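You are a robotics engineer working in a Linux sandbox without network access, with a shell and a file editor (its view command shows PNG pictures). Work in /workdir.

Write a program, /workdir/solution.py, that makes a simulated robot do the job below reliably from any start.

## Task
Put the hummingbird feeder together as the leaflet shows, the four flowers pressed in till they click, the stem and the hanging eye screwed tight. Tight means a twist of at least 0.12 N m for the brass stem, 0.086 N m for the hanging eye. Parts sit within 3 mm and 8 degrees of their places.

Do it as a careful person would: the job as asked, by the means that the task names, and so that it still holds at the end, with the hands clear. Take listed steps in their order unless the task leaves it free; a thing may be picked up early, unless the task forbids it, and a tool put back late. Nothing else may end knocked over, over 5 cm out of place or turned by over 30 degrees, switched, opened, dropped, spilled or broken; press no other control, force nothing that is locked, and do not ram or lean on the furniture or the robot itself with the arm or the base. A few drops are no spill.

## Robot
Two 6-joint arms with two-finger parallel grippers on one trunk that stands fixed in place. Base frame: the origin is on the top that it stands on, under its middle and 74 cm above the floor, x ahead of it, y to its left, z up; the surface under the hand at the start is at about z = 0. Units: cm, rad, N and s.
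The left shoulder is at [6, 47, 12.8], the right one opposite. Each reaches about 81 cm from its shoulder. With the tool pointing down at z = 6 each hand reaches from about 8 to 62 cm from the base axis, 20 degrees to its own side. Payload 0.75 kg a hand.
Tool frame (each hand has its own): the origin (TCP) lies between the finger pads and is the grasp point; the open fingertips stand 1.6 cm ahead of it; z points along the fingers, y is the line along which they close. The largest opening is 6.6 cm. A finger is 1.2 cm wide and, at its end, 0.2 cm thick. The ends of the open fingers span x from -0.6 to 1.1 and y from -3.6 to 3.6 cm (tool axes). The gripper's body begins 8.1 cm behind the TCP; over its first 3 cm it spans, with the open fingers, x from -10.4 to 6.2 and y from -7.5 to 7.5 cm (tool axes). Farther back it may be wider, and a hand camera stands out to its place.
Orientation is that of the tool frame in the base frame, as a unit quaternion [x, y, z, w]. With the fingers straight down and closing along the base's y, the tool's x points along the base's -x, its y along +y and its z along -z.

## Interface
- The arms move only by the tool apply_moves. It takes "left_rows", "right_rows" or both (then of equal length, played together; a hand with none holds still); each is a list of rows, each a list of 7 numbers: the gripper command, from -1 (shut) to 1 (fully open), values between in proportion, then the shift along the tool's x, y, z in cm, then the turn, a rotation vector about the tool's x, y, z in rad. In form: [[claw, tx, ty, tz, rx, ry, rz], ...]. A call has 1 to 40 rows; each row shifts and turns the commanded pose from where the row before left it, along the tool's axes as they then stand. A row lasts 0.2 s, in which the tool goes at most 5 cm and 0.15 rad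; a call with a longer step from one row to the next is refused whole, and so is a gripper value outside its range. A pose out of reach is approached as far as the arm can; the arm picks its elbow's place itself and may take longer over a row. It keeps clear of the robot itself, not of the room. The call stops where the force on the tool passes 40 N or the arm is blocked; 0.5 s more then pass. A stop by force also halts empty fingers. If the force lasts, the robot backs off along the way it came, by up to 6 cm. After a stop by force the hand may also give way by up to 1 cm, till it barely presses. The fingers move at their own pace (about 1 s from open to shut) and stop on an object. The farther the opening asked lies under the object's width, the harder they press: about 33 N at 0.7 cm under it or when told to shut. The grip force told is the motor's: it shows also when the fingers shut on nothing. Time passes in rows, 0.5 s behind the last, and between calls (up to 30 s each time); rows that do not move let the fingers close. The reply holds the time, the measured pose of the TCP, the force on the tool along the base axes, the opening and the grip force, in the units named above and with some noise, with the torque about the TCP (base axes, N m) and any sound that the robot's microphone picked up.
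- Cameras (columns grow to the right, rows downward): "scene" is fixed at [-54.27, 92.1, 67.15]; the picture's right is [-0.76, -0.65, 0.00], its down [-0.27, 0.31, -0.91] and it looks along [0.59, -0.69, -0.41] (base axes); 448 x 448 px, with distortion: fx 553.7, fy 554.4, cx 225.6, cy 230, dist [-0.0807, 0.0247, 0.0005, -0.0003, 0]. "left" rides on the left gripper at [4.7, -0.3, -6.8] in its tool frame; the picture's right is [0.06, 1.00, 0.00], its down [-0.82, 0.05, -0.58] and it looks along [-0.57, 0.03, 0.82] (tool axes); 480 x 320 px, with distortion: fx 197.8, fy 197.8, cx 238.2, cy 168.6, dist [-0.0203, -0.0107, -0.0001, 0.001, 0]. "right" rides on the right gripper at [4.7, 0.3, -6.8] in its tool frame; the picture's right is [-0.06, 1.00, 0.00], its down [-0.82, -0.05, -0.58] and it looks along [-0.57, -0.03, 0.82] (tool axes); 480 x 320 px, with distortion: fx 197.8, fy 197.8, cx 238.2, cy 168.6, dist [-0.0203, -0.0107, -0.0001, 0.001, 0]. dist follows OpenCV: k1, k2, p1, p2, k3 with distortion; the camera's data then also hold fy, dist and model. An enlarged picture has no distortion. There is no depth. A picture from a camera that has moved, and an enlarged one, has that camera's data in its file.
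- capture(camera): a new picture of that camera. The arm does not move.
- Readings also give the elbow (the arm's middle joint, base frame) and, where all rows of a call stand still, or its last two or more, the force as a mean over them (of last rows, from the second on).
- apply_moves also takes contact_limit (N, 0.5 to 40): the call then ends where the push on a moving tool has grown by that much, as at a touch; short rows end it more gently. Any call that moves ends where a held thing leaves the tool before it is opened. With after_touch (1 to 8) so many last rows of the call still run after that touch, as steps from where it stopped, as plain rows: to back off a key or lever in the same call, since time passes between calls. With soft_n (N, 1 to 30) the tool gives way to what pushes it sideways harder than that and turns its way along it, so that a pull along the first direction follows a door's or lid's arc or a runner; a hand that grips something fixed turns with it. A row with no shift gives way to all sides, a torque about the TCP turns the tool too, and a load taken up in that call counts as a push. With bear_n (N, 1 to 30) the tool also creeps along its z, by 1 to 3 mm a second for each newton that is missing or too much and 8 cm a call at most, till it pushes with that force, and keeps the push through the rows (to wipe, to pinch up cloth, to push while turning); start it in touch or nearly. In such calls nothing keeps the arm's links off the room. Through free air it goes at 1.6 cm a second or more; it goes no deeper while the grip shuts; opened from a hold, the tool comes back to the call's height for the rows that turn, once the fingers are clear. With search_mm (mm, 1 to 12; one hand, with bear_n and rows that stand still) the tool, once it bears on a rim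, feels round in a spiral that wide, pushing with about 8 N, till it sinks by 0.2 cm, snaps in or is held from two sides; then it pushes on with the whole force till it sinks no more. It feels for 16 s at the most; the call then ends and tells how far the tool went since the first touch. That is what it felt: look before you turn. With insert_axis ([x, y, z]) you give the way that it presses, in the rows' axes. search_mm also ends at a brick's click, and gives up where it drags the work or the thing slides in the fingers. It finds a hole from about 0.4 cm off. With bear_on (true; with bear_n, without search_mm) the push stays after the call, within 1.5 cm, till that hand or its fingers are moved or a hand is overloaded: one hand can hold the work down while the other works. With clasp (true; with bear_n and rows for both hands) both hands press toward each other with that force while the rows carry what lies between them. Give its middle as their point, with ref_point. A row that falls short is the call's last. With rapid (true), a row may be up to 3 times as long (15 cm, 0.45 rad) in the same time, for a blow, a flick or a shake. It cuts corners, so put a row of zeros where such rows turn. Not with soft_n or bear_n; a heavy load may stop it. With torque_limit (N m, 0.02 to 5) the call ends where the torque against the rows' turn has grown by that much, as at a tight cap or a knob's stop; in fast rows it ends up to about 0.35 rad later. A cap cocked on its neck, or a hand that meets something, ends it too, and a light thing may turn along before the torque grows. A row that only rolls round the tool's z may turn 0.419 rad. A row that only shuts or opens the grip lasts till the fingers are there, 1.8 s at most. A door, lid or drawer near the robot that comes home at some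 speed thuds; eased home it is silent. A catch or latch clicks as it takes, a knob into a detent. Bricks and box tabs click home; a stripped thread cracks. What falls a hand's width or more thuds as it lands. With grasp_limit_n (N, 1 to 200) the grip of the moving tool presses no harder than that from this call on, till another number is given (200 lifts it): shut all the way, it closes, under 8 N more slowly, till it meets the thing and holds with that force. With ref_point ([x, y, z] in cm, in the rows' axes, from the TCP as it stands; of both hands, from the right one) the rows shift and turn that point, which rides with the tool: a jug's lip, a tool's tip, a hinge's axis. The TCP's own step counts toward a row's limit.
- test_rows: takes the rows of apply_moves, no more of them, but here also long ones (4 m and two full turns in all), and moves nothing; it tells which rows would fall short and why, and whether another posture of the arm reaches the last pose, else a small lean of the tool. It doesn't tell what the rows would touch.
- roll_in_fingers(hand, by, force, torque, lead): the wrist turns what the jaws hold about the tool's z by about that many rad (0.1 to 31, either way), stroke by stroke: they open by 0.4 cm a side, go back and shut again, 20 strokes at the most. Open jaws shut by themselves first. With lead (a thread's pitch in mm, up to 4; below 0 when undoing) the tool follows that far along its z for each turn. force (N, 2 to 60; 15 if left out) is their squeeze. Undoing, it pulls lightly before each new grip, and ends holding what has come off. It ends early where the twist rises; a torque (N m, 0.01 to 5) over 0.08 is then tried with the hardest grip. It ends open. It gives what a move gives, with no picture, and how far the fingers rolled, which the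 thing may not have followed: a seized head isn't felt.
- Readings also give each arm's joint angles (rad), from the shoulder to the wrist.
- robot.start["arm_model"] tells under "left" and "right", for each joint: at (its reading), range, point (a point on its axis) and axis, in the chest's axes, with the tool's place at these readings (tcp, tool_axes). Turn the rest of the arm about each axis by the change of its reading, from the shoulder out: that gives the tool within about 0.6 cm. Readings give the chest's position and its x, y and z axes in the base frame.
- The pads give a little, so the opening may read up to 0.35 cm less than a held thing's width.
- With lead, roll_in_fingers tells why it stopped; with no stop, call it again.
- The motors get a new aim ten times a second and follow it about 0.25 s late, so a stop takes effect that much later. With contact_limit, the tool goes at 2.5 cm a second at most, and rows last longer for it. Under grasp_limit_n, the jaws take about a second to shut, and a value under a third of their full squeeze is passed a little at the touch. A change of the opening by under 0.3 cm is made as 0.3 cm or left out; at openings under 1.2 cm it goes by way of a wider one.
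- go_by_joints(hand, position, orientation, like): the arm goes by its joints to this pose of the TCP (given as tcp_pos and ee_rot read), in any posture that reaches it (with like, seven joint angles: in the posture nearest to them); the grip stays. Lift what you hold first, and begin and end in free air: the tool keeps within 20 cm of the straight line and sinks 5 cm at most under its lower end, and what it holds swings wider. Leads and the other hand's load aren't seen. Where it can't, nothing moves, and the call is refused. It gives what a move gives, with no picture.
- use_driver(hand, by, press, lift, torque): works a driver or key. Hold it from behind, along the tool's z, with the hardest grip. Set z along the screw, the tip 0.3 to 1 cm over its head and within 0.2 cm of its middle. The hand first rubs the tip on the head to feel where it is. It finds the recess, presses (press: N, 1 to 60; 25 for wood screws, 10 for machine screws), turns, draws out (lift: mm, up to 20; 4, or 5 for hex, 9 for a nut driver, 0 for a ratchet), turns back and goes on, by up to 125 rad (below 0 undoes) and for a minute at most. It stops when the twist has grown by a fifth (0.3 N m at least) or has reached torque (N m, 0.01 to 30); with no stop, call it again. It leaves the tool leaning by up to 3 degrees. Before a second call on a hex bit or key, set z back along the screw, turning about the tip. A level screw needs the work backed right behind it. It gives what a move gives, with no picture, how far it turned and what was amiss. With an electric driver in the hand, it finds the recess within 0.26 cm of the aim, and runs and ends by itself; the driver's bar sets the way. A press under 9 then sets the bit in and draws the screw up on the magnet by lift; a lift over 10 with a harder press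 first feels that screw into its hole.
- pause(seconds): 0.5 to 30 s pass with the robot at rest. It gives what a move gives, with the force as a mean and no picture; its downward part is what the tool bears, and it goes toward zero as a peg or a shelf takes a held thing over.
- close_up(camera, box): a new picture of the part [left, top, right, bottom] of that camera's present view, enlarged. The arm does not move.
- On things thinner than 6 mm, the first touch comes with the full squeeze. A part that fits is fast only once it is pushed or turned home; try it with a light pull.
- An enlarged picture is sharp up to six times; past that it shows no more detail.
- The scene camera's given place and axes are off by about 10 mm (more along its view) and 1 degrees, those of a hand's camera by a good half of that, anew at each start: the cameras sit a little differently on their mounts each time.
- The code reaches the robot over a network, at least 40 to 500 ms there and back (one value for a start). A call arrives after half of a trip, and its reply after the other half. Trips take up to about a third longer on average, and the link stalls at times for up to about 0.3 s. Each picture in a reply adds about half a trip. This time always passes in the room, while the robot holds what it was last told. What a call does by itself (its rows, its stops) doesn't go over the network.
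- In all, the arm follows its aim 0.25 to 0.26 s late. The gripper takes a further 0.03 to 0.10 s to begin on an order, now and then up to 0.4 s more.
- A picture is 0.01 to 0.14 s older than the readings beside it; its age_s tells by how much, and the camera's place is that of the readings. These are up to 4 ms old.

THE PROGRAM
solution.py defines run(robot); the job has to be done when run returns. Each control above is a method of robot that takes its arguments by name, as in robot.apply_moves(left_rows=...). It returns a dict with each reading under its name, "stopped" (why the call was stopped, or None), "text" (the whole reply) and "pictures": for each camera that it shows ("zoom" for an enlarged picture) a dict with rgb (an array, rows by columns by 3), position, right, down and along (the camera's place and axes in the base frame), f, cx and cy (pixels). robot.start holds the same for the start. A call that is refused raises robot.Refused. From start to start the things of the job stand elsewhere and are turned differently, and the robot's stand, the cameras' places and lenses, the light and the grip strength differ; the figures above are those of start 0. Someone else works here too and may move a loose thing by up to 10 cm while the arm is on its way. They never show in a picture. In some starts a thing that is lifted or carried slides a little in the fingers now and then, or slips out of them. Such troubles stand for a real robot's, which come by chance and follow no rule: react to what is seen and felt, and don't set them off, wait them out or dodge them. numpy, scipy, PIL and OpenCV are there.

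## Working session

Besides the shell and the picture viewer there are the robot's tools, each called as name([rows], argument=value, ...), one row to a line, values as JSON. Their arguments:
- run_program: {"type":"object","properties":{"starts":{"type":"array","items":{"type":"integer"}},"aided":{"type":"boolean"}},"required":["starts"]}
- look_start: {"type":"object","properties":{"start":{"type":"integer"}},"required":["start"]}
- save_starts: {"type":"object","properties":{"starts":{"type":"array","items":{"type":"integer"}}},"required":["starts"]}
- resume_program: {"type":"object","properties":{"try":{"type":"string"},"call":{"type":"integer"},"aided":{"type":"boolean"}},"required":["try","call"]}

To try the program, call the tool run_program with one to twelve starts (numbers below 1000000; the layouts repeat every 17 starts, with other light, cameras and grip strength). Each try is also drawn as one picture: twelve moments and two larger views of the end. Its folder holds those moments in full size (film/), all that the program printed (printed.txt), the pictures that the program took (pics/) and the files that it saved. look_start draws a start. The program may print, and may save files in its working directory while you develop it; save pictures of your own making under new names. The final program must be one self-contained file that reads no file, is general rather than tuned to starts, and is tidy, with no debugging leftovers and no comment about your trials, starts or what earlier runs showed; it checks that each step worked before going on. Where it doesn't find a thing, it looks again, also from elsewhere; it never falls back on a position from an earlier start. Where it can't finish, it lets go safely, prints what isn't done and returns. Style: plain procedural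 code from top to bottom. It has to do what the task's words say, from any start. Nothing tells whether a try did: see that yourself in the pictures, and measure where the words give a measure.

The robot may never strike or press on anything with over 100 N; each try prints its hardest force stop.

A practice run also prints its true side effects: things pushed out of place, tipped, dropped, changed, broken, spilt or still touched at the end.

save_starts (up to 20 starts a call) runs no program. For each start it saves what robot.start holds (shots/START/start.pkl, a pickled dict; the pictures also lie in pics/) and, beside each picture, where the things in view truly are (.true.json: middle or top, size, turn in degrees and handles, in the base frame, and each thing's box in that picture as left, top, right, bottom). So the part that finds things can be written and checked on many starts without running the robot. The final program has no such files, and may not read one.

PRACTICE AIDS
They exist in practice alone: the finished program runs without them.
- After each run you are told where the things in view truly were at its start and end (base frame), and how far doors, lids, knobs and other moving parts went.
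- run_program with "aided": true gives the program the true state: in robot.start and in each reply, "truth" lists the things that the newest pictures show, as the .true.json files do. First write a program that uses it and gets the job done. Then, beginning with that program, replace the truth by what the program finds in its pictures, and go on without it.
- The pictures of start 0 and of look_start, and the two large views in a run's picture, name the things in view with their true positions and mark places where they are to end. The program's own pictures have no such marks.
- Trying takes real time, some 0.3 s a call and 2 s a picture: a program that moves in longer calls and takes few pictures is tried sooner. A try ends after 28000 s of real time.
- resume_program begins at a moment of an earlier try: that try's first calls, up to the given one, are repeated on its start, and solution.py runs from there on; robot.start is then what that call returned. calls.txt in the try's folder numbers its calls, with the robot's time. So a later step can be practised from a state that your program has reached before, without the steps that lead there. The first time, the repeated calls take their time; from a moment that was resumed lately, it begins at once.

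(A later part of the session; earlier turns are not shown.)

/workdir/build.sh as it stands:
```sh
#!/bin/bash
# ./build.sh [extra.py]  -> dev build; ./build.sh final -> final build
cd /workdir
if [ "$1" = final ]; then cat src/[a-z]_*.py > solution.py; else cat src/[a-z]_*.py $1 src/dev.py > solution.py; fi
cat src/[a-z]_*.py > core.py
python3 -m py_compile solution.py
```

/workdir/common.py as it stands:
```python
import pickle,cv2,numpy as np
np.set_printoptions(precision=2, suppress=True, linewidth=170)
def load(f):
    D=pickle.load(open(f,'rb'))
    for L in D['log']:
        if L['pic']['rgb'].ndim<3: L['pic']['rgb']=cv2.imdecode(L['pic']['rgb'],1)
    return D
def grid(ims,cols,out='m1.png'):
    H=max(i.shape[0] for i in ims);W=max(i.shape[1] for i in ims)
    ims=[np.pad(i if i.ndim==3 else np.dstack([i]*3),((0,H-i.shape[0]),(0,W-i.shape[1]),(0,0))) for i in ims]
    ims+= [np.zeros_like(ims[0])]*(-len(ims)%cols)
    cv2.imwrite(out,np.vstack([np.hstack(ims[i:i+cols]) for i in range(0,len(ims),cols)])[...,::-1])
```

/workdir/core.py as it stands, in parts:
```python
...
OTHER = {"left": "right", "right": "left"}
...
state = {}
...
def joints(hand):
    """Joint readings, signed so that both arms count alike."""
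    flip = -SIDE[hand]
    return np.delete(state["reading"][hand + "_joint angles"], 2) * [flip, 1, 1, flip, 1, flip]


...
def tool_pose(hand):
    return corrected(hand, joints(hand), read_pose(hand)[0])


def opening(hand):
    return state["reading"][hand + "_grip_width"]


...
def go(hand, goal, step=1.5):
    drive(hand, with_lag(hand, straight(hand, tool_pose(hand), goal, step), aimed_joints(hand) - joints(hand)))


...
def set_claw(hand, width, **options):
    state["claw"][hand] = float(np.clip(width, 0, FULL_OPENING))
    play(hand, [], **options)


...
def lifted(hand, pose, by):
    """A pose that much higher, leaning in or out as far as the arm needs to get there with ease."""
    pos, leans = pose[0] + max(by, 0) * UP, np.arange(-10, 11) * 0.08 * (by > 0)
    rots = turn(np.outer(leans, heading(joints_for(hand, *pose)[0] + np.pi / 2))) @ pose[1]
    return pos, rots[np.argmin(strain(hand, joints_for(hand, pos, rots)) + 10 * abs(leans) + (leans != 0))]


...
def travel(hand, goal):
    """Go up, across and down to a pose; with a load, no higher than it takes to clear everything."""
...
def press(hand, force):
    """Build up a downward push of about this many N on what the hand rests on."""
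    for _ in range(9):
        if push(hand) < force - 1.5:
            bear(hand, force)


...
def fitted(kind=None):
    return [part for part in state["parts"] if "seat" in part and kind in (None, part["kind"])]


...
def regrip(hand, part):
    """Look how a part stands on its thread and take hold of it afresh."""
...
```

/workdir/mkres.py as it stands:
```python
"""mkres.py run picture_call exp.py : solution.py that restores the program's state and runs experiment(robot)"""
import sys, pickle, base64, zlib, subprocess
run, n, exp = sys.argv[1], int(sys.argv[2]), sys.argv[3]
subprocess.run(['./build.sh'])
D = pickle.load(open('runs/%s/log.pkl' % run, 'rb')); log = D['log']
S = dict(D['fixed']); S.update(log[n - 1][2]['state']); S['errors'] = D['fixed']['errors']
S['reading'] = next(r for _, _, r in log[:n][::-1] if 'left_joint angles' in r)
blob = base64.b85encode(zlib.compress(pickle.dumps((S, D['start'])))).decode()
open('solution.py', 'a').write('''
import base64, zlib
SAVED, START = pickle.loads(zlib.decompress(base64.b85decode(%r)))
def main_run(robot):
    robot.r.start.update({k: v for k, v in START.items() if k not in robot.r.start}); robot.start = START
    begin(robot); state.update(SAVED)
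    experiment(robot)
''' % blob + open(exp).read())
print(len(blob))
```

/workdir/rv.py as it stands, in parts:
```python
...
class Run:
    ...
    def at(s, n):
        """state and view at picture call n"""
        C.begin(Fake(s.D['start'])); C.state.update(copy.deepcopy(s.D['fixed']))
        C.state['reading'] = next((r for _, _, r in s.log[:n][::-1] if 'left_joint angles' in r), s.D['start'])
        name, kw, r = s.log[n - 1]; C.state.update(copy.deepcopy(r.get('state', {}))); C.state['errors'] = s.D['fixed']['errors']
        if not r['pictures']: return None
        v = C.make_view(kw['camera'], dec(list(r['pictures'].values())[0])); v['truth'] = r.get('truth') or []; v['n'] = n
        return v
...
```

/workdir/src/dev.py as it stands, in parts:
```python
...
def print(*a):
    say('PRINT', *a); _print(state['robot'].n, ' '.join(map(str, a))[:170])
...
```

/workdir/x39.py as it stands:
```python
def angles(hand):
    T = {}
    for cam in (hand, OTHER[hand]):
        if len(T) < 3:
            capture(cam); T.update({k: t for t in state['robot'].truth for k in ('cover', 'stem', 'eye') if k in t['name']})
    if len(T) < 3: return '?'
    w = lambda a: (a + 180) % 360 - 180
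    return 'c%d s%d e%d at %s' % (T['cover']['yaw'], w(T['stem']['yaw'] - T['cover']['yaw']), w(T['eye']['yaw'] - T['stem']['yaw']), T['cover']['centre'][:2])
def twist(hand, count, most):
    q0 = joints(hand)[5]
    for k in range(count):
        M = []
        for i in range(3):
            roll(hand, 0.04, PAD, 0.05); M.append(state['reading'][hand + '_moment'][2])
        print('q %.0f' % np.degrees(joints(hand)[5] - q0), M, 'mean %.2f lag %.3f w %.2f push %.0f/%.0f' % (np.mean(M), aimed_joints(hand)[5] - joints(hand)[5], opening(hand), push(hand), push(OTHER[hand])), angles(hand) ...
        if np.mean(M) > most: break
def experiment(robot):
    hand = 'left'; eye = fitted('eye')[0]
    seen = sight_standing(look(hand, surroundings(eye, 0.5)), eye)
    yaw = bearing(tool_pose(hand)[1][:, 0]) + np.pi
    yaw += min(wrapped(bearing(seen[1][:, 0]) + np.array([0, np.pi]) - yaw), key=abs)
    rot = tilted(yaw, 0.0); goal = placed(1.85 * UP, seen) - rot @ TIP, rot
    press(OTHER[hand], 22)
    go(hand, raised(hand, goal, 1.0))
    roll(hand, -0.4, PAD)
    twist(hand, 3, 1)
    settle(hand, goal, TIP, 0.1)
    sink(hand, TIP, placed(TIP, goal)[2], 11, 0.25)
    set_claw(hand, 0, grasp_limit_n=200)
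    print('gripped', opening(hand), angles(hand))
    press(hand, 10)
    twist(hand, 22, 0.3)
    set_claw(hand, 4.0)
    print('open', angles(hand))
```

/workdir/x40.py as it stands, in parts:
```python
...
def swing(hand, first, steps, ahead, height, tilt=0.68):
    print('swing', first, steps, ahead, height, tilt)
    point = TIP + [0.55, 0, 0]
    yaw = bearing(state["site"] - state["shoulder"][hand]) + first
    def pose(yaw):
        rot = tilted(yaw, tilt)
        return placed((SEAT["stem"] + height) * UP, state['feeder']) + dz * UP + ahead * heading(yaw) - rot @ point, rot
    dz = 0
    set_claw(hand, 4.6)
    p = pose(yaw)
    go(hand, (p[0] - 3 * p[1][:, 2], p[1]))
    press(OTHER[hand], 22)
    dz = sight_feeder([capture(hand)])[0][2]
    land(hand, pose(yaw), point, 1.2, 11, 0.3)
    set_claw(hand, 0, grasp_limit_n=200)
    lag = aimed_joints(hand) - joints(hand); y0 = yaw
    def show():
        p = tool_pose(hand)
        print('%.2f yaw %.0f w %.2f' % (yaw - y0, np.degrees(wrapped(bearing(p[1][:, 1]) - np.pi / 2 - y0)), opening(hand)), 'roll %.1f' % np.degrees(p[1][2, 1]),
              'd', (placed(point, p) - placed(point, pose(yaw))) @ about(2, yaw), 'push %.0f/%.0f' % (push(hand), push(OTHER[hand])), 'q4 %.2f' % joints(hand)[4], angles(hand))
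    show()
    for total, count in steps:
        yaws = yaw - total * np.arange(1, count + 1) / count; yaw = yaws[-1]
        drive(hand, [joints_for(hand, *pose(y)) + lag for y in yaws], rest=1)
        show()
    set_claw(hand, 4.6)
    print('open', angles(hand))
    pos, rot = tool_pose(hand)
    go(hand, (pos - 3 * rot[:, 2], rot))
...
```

resume_program(try="035_start15", call=729, aided=true)

```text
start 15: the program ran to its end; ended at 1183 s after 78 calls; force stops 0; side effects: hf cover is still touched; picture: runs/040_start15/film.png
truly, at the start (base frame, cm): nectar dish middle [32.2, 6.5, 3.0], turned -84.0 degrees; feeder cover middle [24.5, 30.3, 1.4], turned 146.0 degrees; ant moat middle [45.0, -20.5, 1.0], turned 124.0 degrees; feeder flower middle [7.1, -18.1, 1.1], turned -81.0 degrees; feeder flower middle [33.0, -5.9, 1.1], turned 166.0 degrees; feeder flower middle [45.1, -1.4, 1.1], turned -83.0 degrees; feeder flower middle [10.5, -5.1, 1.1], turned -167.0 degrees; brass stem middle [29.3, -16.5, 7.3], turned 90.0 degrees; hanging eye middle [18.9, 6.6, 0.7], turned 105.0 degrees; small drying block middle [26.5, -20.5, 1.3], turned -90.0 degrees; feeder leaflet middle [61.2, -4.6, 13.3], turned -87.0 degrees
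truly, at the end (base frame, cm): feeder cover middle [21.3, 0.3, 3.4], turned -173.0 degrees; ant moat middle [45.0, -20.5, 1.0], turned 124.0 degrees; feeder flower middle [21.9, -4.3, 3.4], turned -58.0 degrees; feeder flower middle [16.7, -0.3, 3.4], turned 25.0 degrees; feeder flower middle [26.0, 0.9, 3.4], turned -38.0 degrees; feeder flower middle [20.7, 5.0, 3.4], turned 96.0 degrees; brass stem middle [21.4, 0.4, 10.5], turned -135.0 degrees; hanging eye middle [15.2, 15.6, 0.7], turned -89.0 degrees; small drying block middle [26.6, -20.4, 1.3], turned -90.0 degrees; feeder leaflet middle [61.2, -4.6, 13.3], turned -87.0 degrees
0 swing 0.0 [(0.42, 3)] 0.0 0.25 0.68
18 0.00 yaw -0 w 2.63 roll 0.0 d [-0.06  0.05 -0.02] push 4/20 q4 0.23 c-171 s46 at [21.4, 0.3]
20 -0.42 yaw -23 w 2.76 roll 0.0 d [-0.05 -0.01 -0.02] push 0/20 q4 0.43 c-171 s38 at [21.4, 0.3]
22 open c-171 s38 at [21.4, 0.3]
23 swing -0.1 [(0.42, 3), (0.42, 3)] 0.0 0.25 0.68
40 0.00 yaw 0 w 2.60 roll 0.0 d [ 0.03 -0.01 -0.04] push 5/22 q4 0.24 c-172 s39 at [21.4, 0.2]
42 -0.42 yaw -23 w 2.76 roll -0.1 d [-0.04  0.01  0.01] push -1/22 q4 0.54 c-172 s39 at [21.4, 0.3]
44 -0.84 yaw -47 w 2.58 roll 0.2 d [0.3  0.11 0.04] push -2/22 q4 0.90 c-172 s38 at [21.3, 0.3]
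46 open c-172 s38 at [21.3, 0.3]
47 swing -0.1 [(0.14, 1), (0.14, 1), (0.14, 1), (0.14, 1), (0.14, 1), (0.14, 1), (0.14, 1)] -0.3 0.2 0.5
61 0.00 yaw 0 w 2.58 roll 0.0 d [-0.02  0.08 -0.16] push 5/23 q4 0.52 c-172 s38 at [21.3, 0.3]
63 -0.14 yaw -7 w 2.68 roll -0.5 d [-0.12  0.03 -0.12] push 0/20 q4 0.55 c-172 s38 at [21.3, 0.3]
65 -0.28 yaw -15 w 2.75 roll -0.2 d [-0.24  0.07 -0.15] push -1/21 q4 0.60 c-173 s38 at [21.3, 0.3]
67 -0.42 yaw -24 w 2.76 roll -0.1 d [-0.2   0.09 -0.12] push 0/22 q4 0.67 c-173 s38 at [21.3, 0.3]
69 -0.56 yaw -32 w 2.72 roll 0.2 d [-0.23  0.06 -0.14] push -2/23 q4 0.74 c-173 s38 at [21.3, 0.3]
71 -0.70 yaw -40 w 2.61 roll 0.4 d [-0.26 -0.01 -0.11] push -1/21 q4 0.84 c-172 s38 at [21.4, 0.3]
73 -0.84 yaw -47 w 2.61 roll -0.4 d [-0.15  0.   -0.15] push -2/22 q4 0.93 c-172 s37 at [21.4, 0.3]
75 -0.98 yaw -55 w 2.71 roll -0.1 d [-0.16  0.03 -0.12] push -2/21 q4 1.02 c-173 s38 at [21.3, 0.3]
77 open c-173 s38 at [21.3, 0.3]
78 calls 78 real 180 cpu 2 clock 1183.2
```

```bash
cd /workdir && python3 - <<'E'
t=open('x39.py').read()
t=t[:t.index('def experiment')]+'''def experiment(robot):
    hand = 'left'; eye = fitted('eye')[0]
    press(OTHER[hand], 22)
    regrip(hand, eye)
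    print('gripped', opening(hand), angles(hand))
    press(hand, 8)
    twist(hand, 16, 1)
    set_claw(hand, 4.0)
    print('open', angles(hand))
'''
open('x41.py','w').write(t)
E
python3 mkres.py 035_start15 1145 x41.py
```

```text
19909
```

resume_program(try="035_start15", call=1145, aided=true)

```text
start 15: the program ran to its end; ended at 1765 s after 81 calls; force stops 0; side effects: hf cover is still touched; hf moat is still touched; picture: runs/041_start15/film.png
truly, at the start (base frame, cm): nectar dish middle [32.2, 6.5, 3.0], turned -84.0 degrees; feeder cover middle [24.5, 30.3, 1.4], turned 146.0 degrees; ant moat middle [45.0, -20.5, 1.0], turned 124.0 degrees; feeder flower middle [7.1, -18.1, 1.1], turned -81.0 degrees; feeder flower middle [33.0, -5.9, 1.1], turned 166.0 degrees; feeder flower middle [45.1, -1.4, 1.1], turned -83.0 degrees; feeder flower middle [10.5, -5.1, 1.1], turned -167.0 degrees; brass stem middle [29.3, -16.5, 7.3], turned 90.0 degrees; hanging eye middle [18.9, 6.6, 0.7], turned 105.0 degrees; small drying block middle [26.5, -20.5, 1.3], turned -90.0 degrees; feeder leaflet middle [61.2, -4.6, 13.3], turned -87.0 degrees
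truly, at the end (base frame, cm): feeder cover middle [22.3, 0.3, 3.5], turned 177.0 degrees; ant moat middle [22.3, 0.3, 14.3], turned -164.0 degrees; feeder flower middle [22.1, -4.4, 3.4], turned -68.0 degrees; feeder flower middle [17.7, 0.6, 3.4], turned 15.0 degrees; feeder flower middle [27.0, 0.1, 3.5], turned -48.0 degrees; feeder flower middle [22.6, 5.0, 3.4], turned 86.0 degrees; brass stem middle [22.3, 0.3, 10.5], turned -175.0 degrees; hanging eye middle [22.3, 0.3, 17.5], turned 122.0 degrees; small drying block middle [26.6, -20.4, 1.3], turned -90.0 degrees; feeder leaflet middle [61.2, -4.6, 13.3], turned -87.0 degrees
13 gripped 1.8 c-178 s39 e-44 at [22.0, 0.5]
19 q 6 [0.04, 0.04, 0.11] mean 0.06 lag -0.004 w 1.80 push 2/24 c-178 s37 e-48 at [22.1, 0.5]
23 q 13 [0.08, 0.08, 0.1] mean 0.09 lag -0.001 w 1.80 push 3/29 c-178 s33 e-50 at [22.1, 0.5]
27 q 20 [0.15, 0.18, 0.14] mean 0.16 lag 0.005 w 1.80 push 9/19 c-179 s30 e-52 at [22.1, 0.5]
31 q 26 [0.19, 0.2, 0.17] mean 0.19 lag 0.008 w 1.77 push 15/19 c-179 s26 e-53 at [22.2, 0.5]
35 q 33 [0.22, 0.17, 0.24] mean 0.21 lag 0.007 w 1.77 push 3/21 c-179 s21 e-55 at [22.2, 0.5]
39 q 40 [0.22, 0.21, 0.22] mean 0.22 lag 0.007 w 1.77 push 3/21 c-180 s18 e-57 at [22.2, 0.5]
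43 q 47 [0.22, 0.25, 0.25] mean 0.24 lag 0.012 w 1.77 push 3/21 c-180 s14 e-59 at [22.2, 0.5]
47 q 54 [0.27, 0.21, 0.21] mean 0.23 lag 0.009 w 1.79 push 1/21 c179 s11 e-60 at [22.3, 0.5]
51 q 61 [0.14, 0.19, 0.13] mean 0.15 lag -0.000 w 1.85 push 13/21 c179 s10 e-61 at [22.3, 0.4]
55 q 68 [0.16, 0.12, 0.15] mean 0.14 lag 0.004 w 1.87 push 5/17 c179 s10 e-62 at [22.3, 0.4]
59 q 75 [0.1, 0.04, 0.07] mean 0.07 lag 0.002 w 1.88 push 8/28 c179 s9 e-61 at [22.3, 0.4]
63 q 81 [0.12, 0.06, 0.07] mean 0.08 lag 0.004 w 1.87 push 5/23 c179 s9 e-62 at [22.3, 0.4]
67 q 89 [0.06, 0.03, 0.0] mean 0.03 lag -0.007 w 1.81 push 2/23 c178 s10 e-62 at [22.3, 0.4]
71 q 95 [0.03, 0.02, 0.11] mean 0.05 lag 0.001 w 1.76 push 2/22 c178 s10 e-62 at [22.3, 0.4]
75 q 102 [0.18, 0.25, 0.24] mean 0.22 lag 0.009 w 1.76 push 1/23 c178 s9 e-63 at [22.3, 0.4]
79 q 109 [0.26, 0.28, 0.25] mean 0.26 lag 0.006 w 1.80 push 2/23 c177 s8 e-63 at [22.4, 0.3]
81 open c177 s8 e-63 at [22.3, 0.3]
81 calls 81 real 202 cpu 1 clock 1764.5
```

```bash
cd /workdir && cat > q7.py <<'E'
from rv import *
for name in sys.argv[1:]:
    R=Run(name); print(name)
    for n,(nm,kw,r) in enumerate(R.log,1):
        if nm=='apply_moves' and 'right_rows' in kw and 2.3<r['right_grip_width']<2.9:
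            R.at(n); rot=C.tool_pose('right')[1]; M=np.array(r['right_moment'])
            print(n,'w %.2f g %.1f Mtool'%(r['right_grip_width'],r['right_grasp_force']),M@rot,'F',np.array(r['right_wrist_force'])@rot,'| holder F',r['left_wrist_force'])
E
python3 q7.py 038_start15 040_start15 | head -40
```

```text
038_start15
16 w 2.69 g 20.3 Mtool [-0.14 -0.07  0.06] F [ 1.61 -0.57 -6.96] | holder F [-1.1, 2.9, 21.7]
18 w 2.71 g 20.3 Mtool [-0.27 -0.12 -0.09] F [ 4.22 -1.59 -7.87] | holder F [-0.5, 4.2, 23.0]
20 w 2.75 g 20.0 Mtool [-0.38 -0.09 -0.14] F [ 6.42 -5.29 -6.52] | holder F [-0.4, 1.8, 20.1]
22 w 2.76 g 19.8 Mtool [-0.32  0.08 -0.05] F [  7.99  -6.48 -10.47] | holder F [-0.3, 2.7, 22.0]
24 w 2.74 g 19.8 Mtool [-0.34  0.09 -0.04] F [ 5.8  -6.39 -8.34] | holder F [0.2, 3.3, 20.0]
26 w 2.69 g 19.9 Mtool [-0.37 -0.01 -0.14] F [ 7.39 -9.05 -5.55] | holder F [-0.2, 2.2, 20.6]
28 w 2.61 g 20.3 Mtool [-0.36  0.01 -0.09] F [  7.74 -10.    -4.7 ] | holder F [-0.8, 2.3, 21.8]
30 w 2.56 g 20.2 Mtool [-0.24 -0.09 -0.38] F [  5.95 -11.84  -4.41] | holder F [-0.4, 2.6, 21.2]
32 w 2.57 g 19.9 Mtool [-0.27 -0.01 -0.47] F [  5.75 -10.42  -1.32] | holder F [0.3, 1.5, 21.5]
34 w 2.63 g 19.9 Mtool [-0.47  0.01 -0.45] F [  4.69 -10.36  -0.51] | holder F [1.1, 1.2, 20.0]
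36 w 2.69 g 20.7 Mtool [-0.52  0.03 -0.39] F [  4.47 -10.17   0.37] | holder F [0.2, 0.9, 20.7]
60 w 2.56 g 20.0 Mtool [-0.2  -0.14 -0.03] F [ 5.03 -0.13 -7.54] | holder F [0.1, 0.8, 21.1]
62 w 2.57 g 19.6 Mtool [-0.44 -0.18 -0.08] F [ 6.9  -3.92 -7.64] | holder F [1.8, 0.7, 22.6]
64 w 2.62 g 19.5 Mtool [-0.31 -0.02 -0.17] F [ 7.33 -3.59 -8.2 ] | holder F [0.6, 0.7, 20.4]
66 w 2.65 g 19.7 Mtool [-0.46  0.05 -0.11] F [ 9.37 -5.26 -9.19] | holder F [1.5, 1.2, 23.0]
68 w 2.65 g 20.4 Mtool [-0.4   0.11 -0.16] F [  8.12  -5.53 -10.14] | holder F [2.0, 1.7, 22.0]
70 w 2.58 g 20.1 Mtool [-0.34  0.04 -0.16] F [ 11.06  -8.39 -10.71] | holder F [3.1, 2.1, 22.8]
72 w 2.51 g 20.0 Mtool [-0.38  0.01 -0.25] F [ 9.88 -9.49 -8.91] | holder F [3.1, 2.1, 22.7]
74 w 2.42 g 20.6 Mtool [-0.24  0.11 -0.21] F [  9.06 -11.52 -10.71] | holder F [3.9, 3.4, 23.6]
76 w 2.39 g 20.1 Mtool [-0.4   0.12 -0.23] F [  7.45 -11.07  -8.21] | holder F [4.0, 2.8, 23.3]
78 w 2.39 g 19.9 Mtool [-0.45  0.1  -0.27] F [  6.48 -11.47  -8.75] | holder F [3.3, 3.6, 23.3]
040_start15
17 w 2.63 g 19.7 Mtool [-0.11  0.36  0.06] F [-1.28 -0.16 -6.03] | holder F [-1.0, 2.7, 21.1]
19 w 2.76 g 20.0 Mtool [-0.43 -0.1  -0.32] F [ 6.43 -5.11 -6.84] | holder F [-0.7, 3.0, 21.0]
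39 w 2.60 g 20.6 Mtool [0.2  0.4  0.03] F [-1.83  1.23 -6.89] | holder F [-0.5, 2.1, 23.3]
41 w 2.76 g 20.2 Mtool [-0.38 -0.06 -0.12] F [ 6.58 -7.03 -5.08] | holder F [1.0, -0.7, 22.7]
43 w 2.58 g 20.2 Mtool [-0.59 -0.06 -0.37] F [ 3.39 -9.85 -0.73] | holder F [1.4, -1.8, 21.9]
60 w 2.58 g 20.2 Mtool [0.04 0.27 0.03] F [-1.27  1.9  -6.26] | holder F [1.2, -0.6, 23.0]
62 w 2.68 g 20.4 Mtool [-0.36 -0.23 -0.26] F [ 7.34 -2.08 -4.85] | holder F [0.3, 0.3, 20.4]
64 w 2.75 g 20.2 Mtool [-0.35 -0.17 -0.16] F [ 9.42 -4.55 -5.41] | holder F [0.0, -0.6, 21.7]
66 w 2.76 g 20.3 Mtool [-0.43 -0.1  -0.13] F [ 8.69 -6.26 -5.87] | holder F [1.3, -1.0, 21.9]
68 w 2.72 g 20.0 Mtool [-0.38 -0.04 -0.05] F [ 7.23 -7.45 -3.17] | holder F [-0.3, -0.6, 22.9]
70 w 2.61 g 20.4 Mtool [-0.32  0.06 -0.01] F [ 6.49 -8.93 -3.56] | holder F [0.6, -0.6, 21.3]
72 w 2.61 g 20.5 Mtool [-0.46 -0.12 -0.43] F [  6.02 -10.32  -1.94] | holder F [0.6, -0.8, 22.0]
74 w 2.71 g 20.5 Mtool [-0.29 -0.1  -0.48] F [  4.91 -13.06  -1.61] | holder F [-0.3, -0.5, 21.3]
```

```bash
cd /workdir && python3 - <<'E'
t=open('x40.py').read()
t=t[:t.index('def experiment')]
t=t.replace("    go(hand, (p[0] - 3 * p[1][:, 2], p[1]))\n","    travel(hand, (p[0] - 12 * p[1][:, 2], p[1]))\n    go(hand, (p[0] - 3 * p[1][:, 2], p[1]))\n")
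t=t.replace("'q4 %.2f' % joints(hand)[4]","'Mt %.2f' % (state['reading'][hand + '_moment'] @ p[1][:, 2])")
t+='''def experiment(robot):
    go('left', lifted('left', tool_pose('left'), 8))
    swing('left', -0.6, [(0.08, 1)] * 11, 0.0, 0.25, 0.87)
'''
open('x42.py','w').write(t)
E
python3 mkres.py 035_start15 1145 x42.py
```

```text
19909
```

resume_program(try="035_start15", call=1145, aided=true)

```text
start 15: the program ran to its end; ended at 1747 s after 43 calls; force stops 0; side effects: hf cover is still touched; picture: runs/042_start15/film.png
truly, at the start (base frame, cm): nectar dish middle [32.2, 6.5, 3.0], turned -84.0 degrees; feeder cover middle [24.5, 30.3, 1.4], turned 146.0 degrees; ant moat middle [45.0, -20.5, 1.0], turned 124.0 degrees; feeder flower middle [7.1, -18.1, 1.1], turned -81.0 degrees; feeder flower middle [33.0, -5.9, 1.1], turned 166.0 degrees; feeder flower middle [45.1, -1.4, 1.1], turned -83.0 degrees; feeder flower middle [10.5, -5.1, 1.1], turned -167.0 degrees; brass stem middle [29.3, -16.5, 7.3], turned 90.0 degrees; hanging eye middle [18.9, 6.6, 0.7], turned 105.0 degrees; small drying block middle [26.5, -20.5, 1.3], turned -90.0 degrees; feeder leaflet middle [61.2, -4.6, 13.3], turned -87.0 degrees
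truly, at the end (base frame, cm): feeder cover middle [22.3, -0.1, 3.5], turned 175.0 degrees; ant moat middle [22.4, -0.1, 14.3], turned -137.0 degrees; feeder flower middle [21.9, -4.8, 3.4], turned -71.0 degrees; feeder flower middle [17.7, 0.4, 3.4], turned 12.0 degrees; feeder flower middle [27.0, -0.5, 3.4], turned -50.0 degrees; feeder flower middle [22.8, 4.6, 3.4], turned 83.0 degrees; brass stem middle [22.4, 0.0, 10.5], turned -155.0 degrees; hanging eye middle [22.3, -0.1, 17.5], turned 162.0 degrees; small drying block middle [26.6, -20.4, 1.3], turned -90.0 degrees; feeder leaflet middle [61.2, -4.6, 13.3], turned -87.0 degrees
1 swing -0.6 [(0.08, 1), (0.08, 1), (0.08, 1), (0.08, 1), (0.08, 1), (0.08, 1), (0.08, 1), (0.08, 1), (0.08, 1), (0.08, 1), (0.08, 1)] 0.0 0.25 0.87
18 0.00 yaw 0 w 2.68 roll 0.2 d [-0.26 -0.06 -0.19] push 3/16 Mt 0.06 c-177 s39 at [21.9, 0.5]
20 -0.08 yaw -4 w 2.64 roll -0.1 d [-0.3  -0.03 -0.19] push 1/19 Mt -0.06 c-177 s39 at [22.0, 0.5]
22 -0.16 yaw -8 w 2.57 roll 0.0 d [-0.28 -0.03 -0.18] push 1/19 Mt -0.06 c-177 s39 at [22.0, 0.5]
24 -0.24 yaw -13 w 2.57 roll -0.2 d [-0.21  0.05 -0.15] push 0/18 Mt -0.14 c-178 s38 at [22.0, 0.4]
26 -0.32 yaw -17 w 2.57 roll -0.4 d [-0.18  0.22 -0.12] push -0/19 Mt -0.14 c-180 s36 at [22.1, 0.3]
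28 -0.40 yaw -21 w 2.57 roll -0.5 d [-0.17  0.31 -0.13] push 0/18 Mt -0.21 c179 s34 at [22.2, 0.2]
30 -0.48 yaw -25 w 2.58 roll -0.4 d [-0.17  0.41 -0.08] push -2/19 Mt -0.34 c178 s32 at [22.2, 0.1]
32 -0.56 yaw -30 w 2.64 roll -0.5 d [-0.25  0.44 -0.07] push -2/19 Mt -0.28 c177 s32 at [22.3, 0.1]
34 -0.64 yaw -34 w 2.67 roll -0.5 d [-0.33  0.45 -0.02] push -1/19 Mt -0.33 c176 s32 at [22.2, 0.1]
36 -0.72 yaw -39 w 2.71 roll -0.4 d [-0.44  0.43 -0.01] push -1/19 Mt -0.35 c176 s32 at [22.2, 0.0]
38 -0.80 yaw -43 w 2.71 roll -0.2 d [-0.56  0.44 -0.  ] push -0/18 Mt -0.30 c176 s32 at [22.2, 0.1]
40 -0.88 yaw -48 w 2.68 roll -0.2 d [-0.67  0.39  0.  ] push -2/18 Mt -0.29 c177 s31 at [22.1, 0.1]
42 open c175 s30 at [22.3, -0.1]
43 calls 43 real 126 cpu 1 clock 1746.9
```

```bash
cd /workdir && cat src/e_fitting.py ed.py; grep -n "in_line" runs/035_*/trace.txt | cut -c1-80
```

```text
# ---------------------------------------------------------------- fitting shapes to pictures

def outline(model, pose, view, anywhere=False):
    """The edge points of a shape that the camera sees: points, normals of their sight planes, pixels,
    normals in the picture, pixels per cm along these, and which rows of the shape they are."""
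    cam_pos, cam_rot = camera(view)
    lens = (cam_pos - pose[0]) @ pose[1]
    points, axis, (radius, slope, side) = model["edges"][:, :3], model["edges"][:, 3:6], model["edges"].T[6:, :, None]
    along = np.sum((points - lens) * axis, axis=1, keepdims=True)
    across = points - lens - along * axis
    cos = -(slope * along + radius) / np.linalg.norm(across, axis=1, keepdims=True)
    out = cos * unit(across) + side * np.sqrt(np.maximum(1 - cos ** 2, 1e-6)) * np.cross(axis, unit(across))
    points, normals = points + radius * out, unit(out + slope * axis) @ pose[1].T
    sight = points + np.geomspace(0.1, np.linalg.norm(np.ptp(points, axis=0)), 30)[:, None, None] * unit(lens - points)
    cells = np.stack([np.hypot(sight[..., 0], sight[..., 1]), sight[..., 2] + 0.5], axis=-1) / CELL
    cells = np.clip(cells + 0.5, 0, np.subtract(model["solid"].shape[::-1], 1)).astype(int)
    hidden = model["solid"][cells[..., 1], cells[..., 0]]
    if model["stack"][0][0] == "eye":
        hidden |= np.hypot(np.hypot(sight[..., 0], sight[..., 2] - RING[2]) - RING[0], sight[..., 1]) < 0.93 * RING[1]
    points = points @ pose[1].T + pose[0]
    pixels = project(view, points)
    rows = np.flatnonzero(~hidden.any(axis=0) & (abs(cos[:, 0]) < 0.97)
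                          & (pixels[:, 0] > -999 if anywhere else in_sight(view, points, pixels)))
    flat = normals[rows] @ cam_rot[:, :2]
    scale = view["lens"][0, 0] / np.linalg.norm(flat, axis=1) / ((points[rows] - cam_pos) @ cam_rot[:, 2])
    return points[rows], normals[rows], pixels[rows], unit(flat), scale, rows


def middle_of(model, pose):
    return pose[0] + pose[1] @ model["middle"]


def nearest_edges(view, pixels, normals, reach):
    """Offsets along the normals to the best edge within about reach pixels, and how clear each is (0 to 1)."""
    step = max(0.5, reach / 10, 0.3 * view["zoom"])
    offsets = step * np.arange(-int(2 * reach / step) - 3, int(2 * reach / step) + 4)
    strips = (pixels[:, None] + offsets[:, None] * normals[:, None])
    beside = 0.7 * view["zoom"] * normals[:, None, ::-1] * [1, -1]
    colour = sum(cv2.remap(view["rgb"], np.float32(strips + k * beside), None, cv2.INTER_LINEAR,
                           borderMode=cv2.BORDER_REPLICATE) for k in (-1, 0, 1)) / 3
    change = np.linalg.norm(colour[:, 2:] - colour[:, :-2], axis=2) * view["zoom"] / step
    change /= np.sqrt(np.linalg.norm(colour[:, 1:-1], axis=2) + 40)
    before, here, after = change[:, :-2], change[:, 1:-1], change[:, 2:]
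    peaks = offsets[2:-2] + step * (after - before) / np.maximum(4 * here - 2 * before - 2 * after, 1e-6)
    clear = np.where((here > before) & (here >= after), here ** 2 / (here ** 2 + 1), 0)
    best = np.arange(len(pixels)), np.argmax(clear * np.exp(-0.5 * (peaks / reach) ** 2), axis=1)
    return np.where(clear[best] > 0, peaks[best], 0), clear[best]


def fit(model, pose, views, shift, twist, axes=np.eye(3)):
    """The pose that lays a shape's edges on those of the pictures, and the share of its edges that are found.
    shift and twist say how far off the given pose may be, along and about the axes."""
    expected, middle = pose, middle_of(model, pose)
    stiffness = block_diag(*(axes / np.square(give) @ axes.T for give in (shift, twist)))
    for reach in np.geomspace(3.0, 0.7, 9):
        centre = middle_of(model, pose)
        matrix = stiffness.copy()
        pull = -stiffness @ np.concatenate([centre - middle, turn_between(expected[1], pose[1])])
        found = []
        for view in views:
            points, normals, pixels, flat, scale, _ = outline(model, pose, view)
            if len(points) > 5:
                noise = view["zoom"] ** 0.7
                off, clear = nearest_edges(view, pixels, flat, reach * noise)
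                weight = clear / (1 + (off / (0.7 * reach * noise)) ** 2) ** 2
                slopes = np.column_stack([normals, np.cross(points - centre, normals)]) * scale[:, None]
                matrix += slopes.T * weight @ slopes / (1.5 * noise) ** 2
                pull += slopes.T * weight @ off / (1.5 * noise) ** 2
                found += list(clear * np.exp(-0.5 * (off / noise) ** 2))
        change = np.linalg.solve(matrix, pull)
        rot = turn(change[3:]) @ pose[1]
        pose = centre + change[:3] - rot @ model["middle"], rot
    return pose, sum(found) / (len(found) + 10)


def clues(view, colour, step):
    """A coarse map, in cells of step pixels, of the edges' direction (doubled), the colour's match and what is in sight."""
    match = colours(view)[colour]
    small = [cv2.resize(np.float32(image), None, fx=1 / step, fy=1 / step, interpolation=cv2.INTER_AREA)
             for image in (view["rgb"], match, finger_mask(view) & (match < 0.1) | view.get("covered", False))]
    level = np.sqrt(np.linalg.norm(small[0], axis=2, keepdims=True) + 40)
    slope = (cv2.Sobel(small[0], -1, 1, 0) + 1j * cv2.Sobel(small[0], -1, 0, 1)) / level / 4
    doubled = (slope ** 2).sum(axis=2) / ((abs(slope) ** 2).sum(axis=2) + 2)
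    field = np.dstack([doubled.real, doubled.imag, np.tanh(small[1] / 0.1), np.ones_like(small[1])]) * (small[2] < 0.3)[..., None]
    return np.pad(cv2.GaussianBlur(np.float32(field), (0, 0), 0.6), ((1, 1), (1, 1), (0, 0)))


def silhouette(view, points, step):
    """The cells, of step pixels, that a cloud of points covers, and those just round it."""
    cells = np.clip((project(view, points) + 0.5) // step, -60, max(view["rgb"].shape) // step + 60).astype(int)
    corner, mask = cells.min(axis=0) - 4, np.zeros(np.ptp(cells, axis=0) + 9, np.uint8)
    mask[tuple((cells - corner).T)] = 1
    mask = cv2.morphologyEx(mask, cv2.MORPH_CLOSE, np.ones((3, 3)))
    return np.argwhere(mask) + corner, np.argwhere(cv2.dilate(mask, np.ones((5, 5))) > mask) + corner


def search(model, poses, view, within, level=UP):
    """Slide each pose, by up to within cm across the level, to where it suits the picture best.
    Returns (score, pose), the best first."""
    kind, height = model["stack"][0]
    cam_pos, cam_rot = camera(view)
    per_cm = view["lens"][0, 0] / max((middle_of(model, poses[0]) - cam_pos) @ cam_rot[:, 2], 3)
    step = max(1.0, per_cm * max(0.07 * np.sqrt(RADIUS[kind]), within / 20))
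    field = clues(view, COLOUR[kind], step)
    span = int(within * per_cm / step)
    offsets = np.argwhere(np.hypot(*np.ogrid[-span:span + 1, -span:span + 1]) <= span) - span

    def under(cells):
        x, y = np.moveaxis(np.clip(cells + offsets[:, None] + 1, 0, np.subtract(field.shape[1::-1], 1)), -1, 0)
        return field[y, x]

    found = []
    for pose in poses:
        pixels, flat = outline(model, pose, view, anywhere=True)[2:4]
        some = slice(None, None, len(pixels) // 200 + 1)
        doubled, edges = (flat[some] @ [1, 1j]) ** 2, under(((pixels[some] + 0.5) // step).astype(int))
        score = (edges[..., 0] @ doubled.real + edges[..., 1] @ doubled.imag) / (edges[..., 3].sum(axis=1) + 0.15 * len(doubled) + 1)
        area, halo = (under(cells[::len(cells) // 150 + 1]) for cells in silhouette(view, placed(skin(kind) + height * UP, pose), step))
        for cells, worth in ((area, 0.4 * area[..., 2]), (halo, -0.8 * np.maximum(halo[..., 2], 0))):
            score += worth.sum(axis=1) / (cells[..., 3].sum(axis=1) + 0.15 * cells.shape[1])
        middle = middle_of(model, pose)
        ray = cam_rot @ np.linalg.solve(view["lens"], np.append(project(view, middle) + step * offsets[score.argmax()], 1))
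        found.append((score.max(), shifted(pose, cam_pos + ray * ((middle - cam_pos) @ level) / (ray @ level) - middle)))
    return sorted(found, key=lambda each: -each[0])


def locate(model, poses, views, within, shift, twist, axes=np.eye(3)):
    """The best fit near any of these poses, and the share of its edges that are found."""
    found = search(model, poses, views[0], within, axes[:, 2])
    if within > 1:
        found = search(model, [pose for _, pose in found[:6]], views[0], within / 3, axes[:, 2])
    fits = [fit(model, pose, views, shift, twist, axes) for _, pose in found[:3]]
    return max(fits, key=lambda each: each[1])


def spun(pose, kind, step=None):
    """A pose with all the turns about the part's axis that look different."""
    step = step or 0.25 / RADIUS[kind]
    count = int(np.pi / SYMMETRY[kind] / step) if kind in SYMMETRY else 0
    return [(pose[0], pose[1] @ about(2, step * k)) for k in range(-count, count + 1)]
def sub(f,a,b,n=1):
    f='/workdir/src/'+f if '/' not in f else f
    import glob; f=glob.glob(f+'*')[0]
    s=open(f).read(); assert s.count(a)>=1,(f,a); open(f,'w').write(s.replace(a,b) if n==0 else s.replace(a,b,n))
def cut(f,start,end):
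    import glob; f=glob.glob('/workdir/src/'+f+'*')[0]
    s=open(f).read(); i=s.index(start); j=s.index(end,i+1) if end else len(s); t=s[i:j]; open(f,'w').write(s[:i]+s[j:]); return t
def put(f,name,text):
    """replace a whole top-level function"""
    import glob,re; f=glob.glob('/workdir/src/'+f+'*')[0]
    s=open(f).read(); i=s.index('def %s('%name); m=re.search(r'\n\n\n(?=\S)',s[i:]); j=i+m.start() if m else len(s.rstrip('\n'))
    open(f,'w').write(s[:i]+text.strip('\n')+s[j:])
runs/035_start0/trace.txt:158: 732  1348    in_line: True
runs/035_start0/trace.txt:236:1132  2000    in_line: False
runs/035_start0/trace.txt:243:1158  2031    in_line: True
runs/035_start1/trace.txt:117: 491   721    in_line: True
runs/035_start1/trace.txt:194: 836  1254    in_line: True
runs/035_start11/trace.txt:126: 538   820    in_line: True
runs/035_start11/trace.txt:229:1064  1685    in_line: True
runs/035_start14/trace.txt:146: 619  1042    in_line: True
runs/035_start14/trace.txt:218: 973  1637    in_line: False
runs/035_start14/trace.txt:225:1000  1669    in_line: True
runs/035_start15/trace.txt:122: 501   764    in_line: False
runs/035_start15/trace.txt:129: 519   784    in_line: False
runs/035_start15/trace.txt:136: 536   803    in_line: True
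runs/035_start15/trace.txt:213: 917  1402    in_line: True
runs/035_start3/trace.txt:113: 429   624    in_line: True
runs/035_start3/trace.txt:191: 748  1119    in_line: True
```

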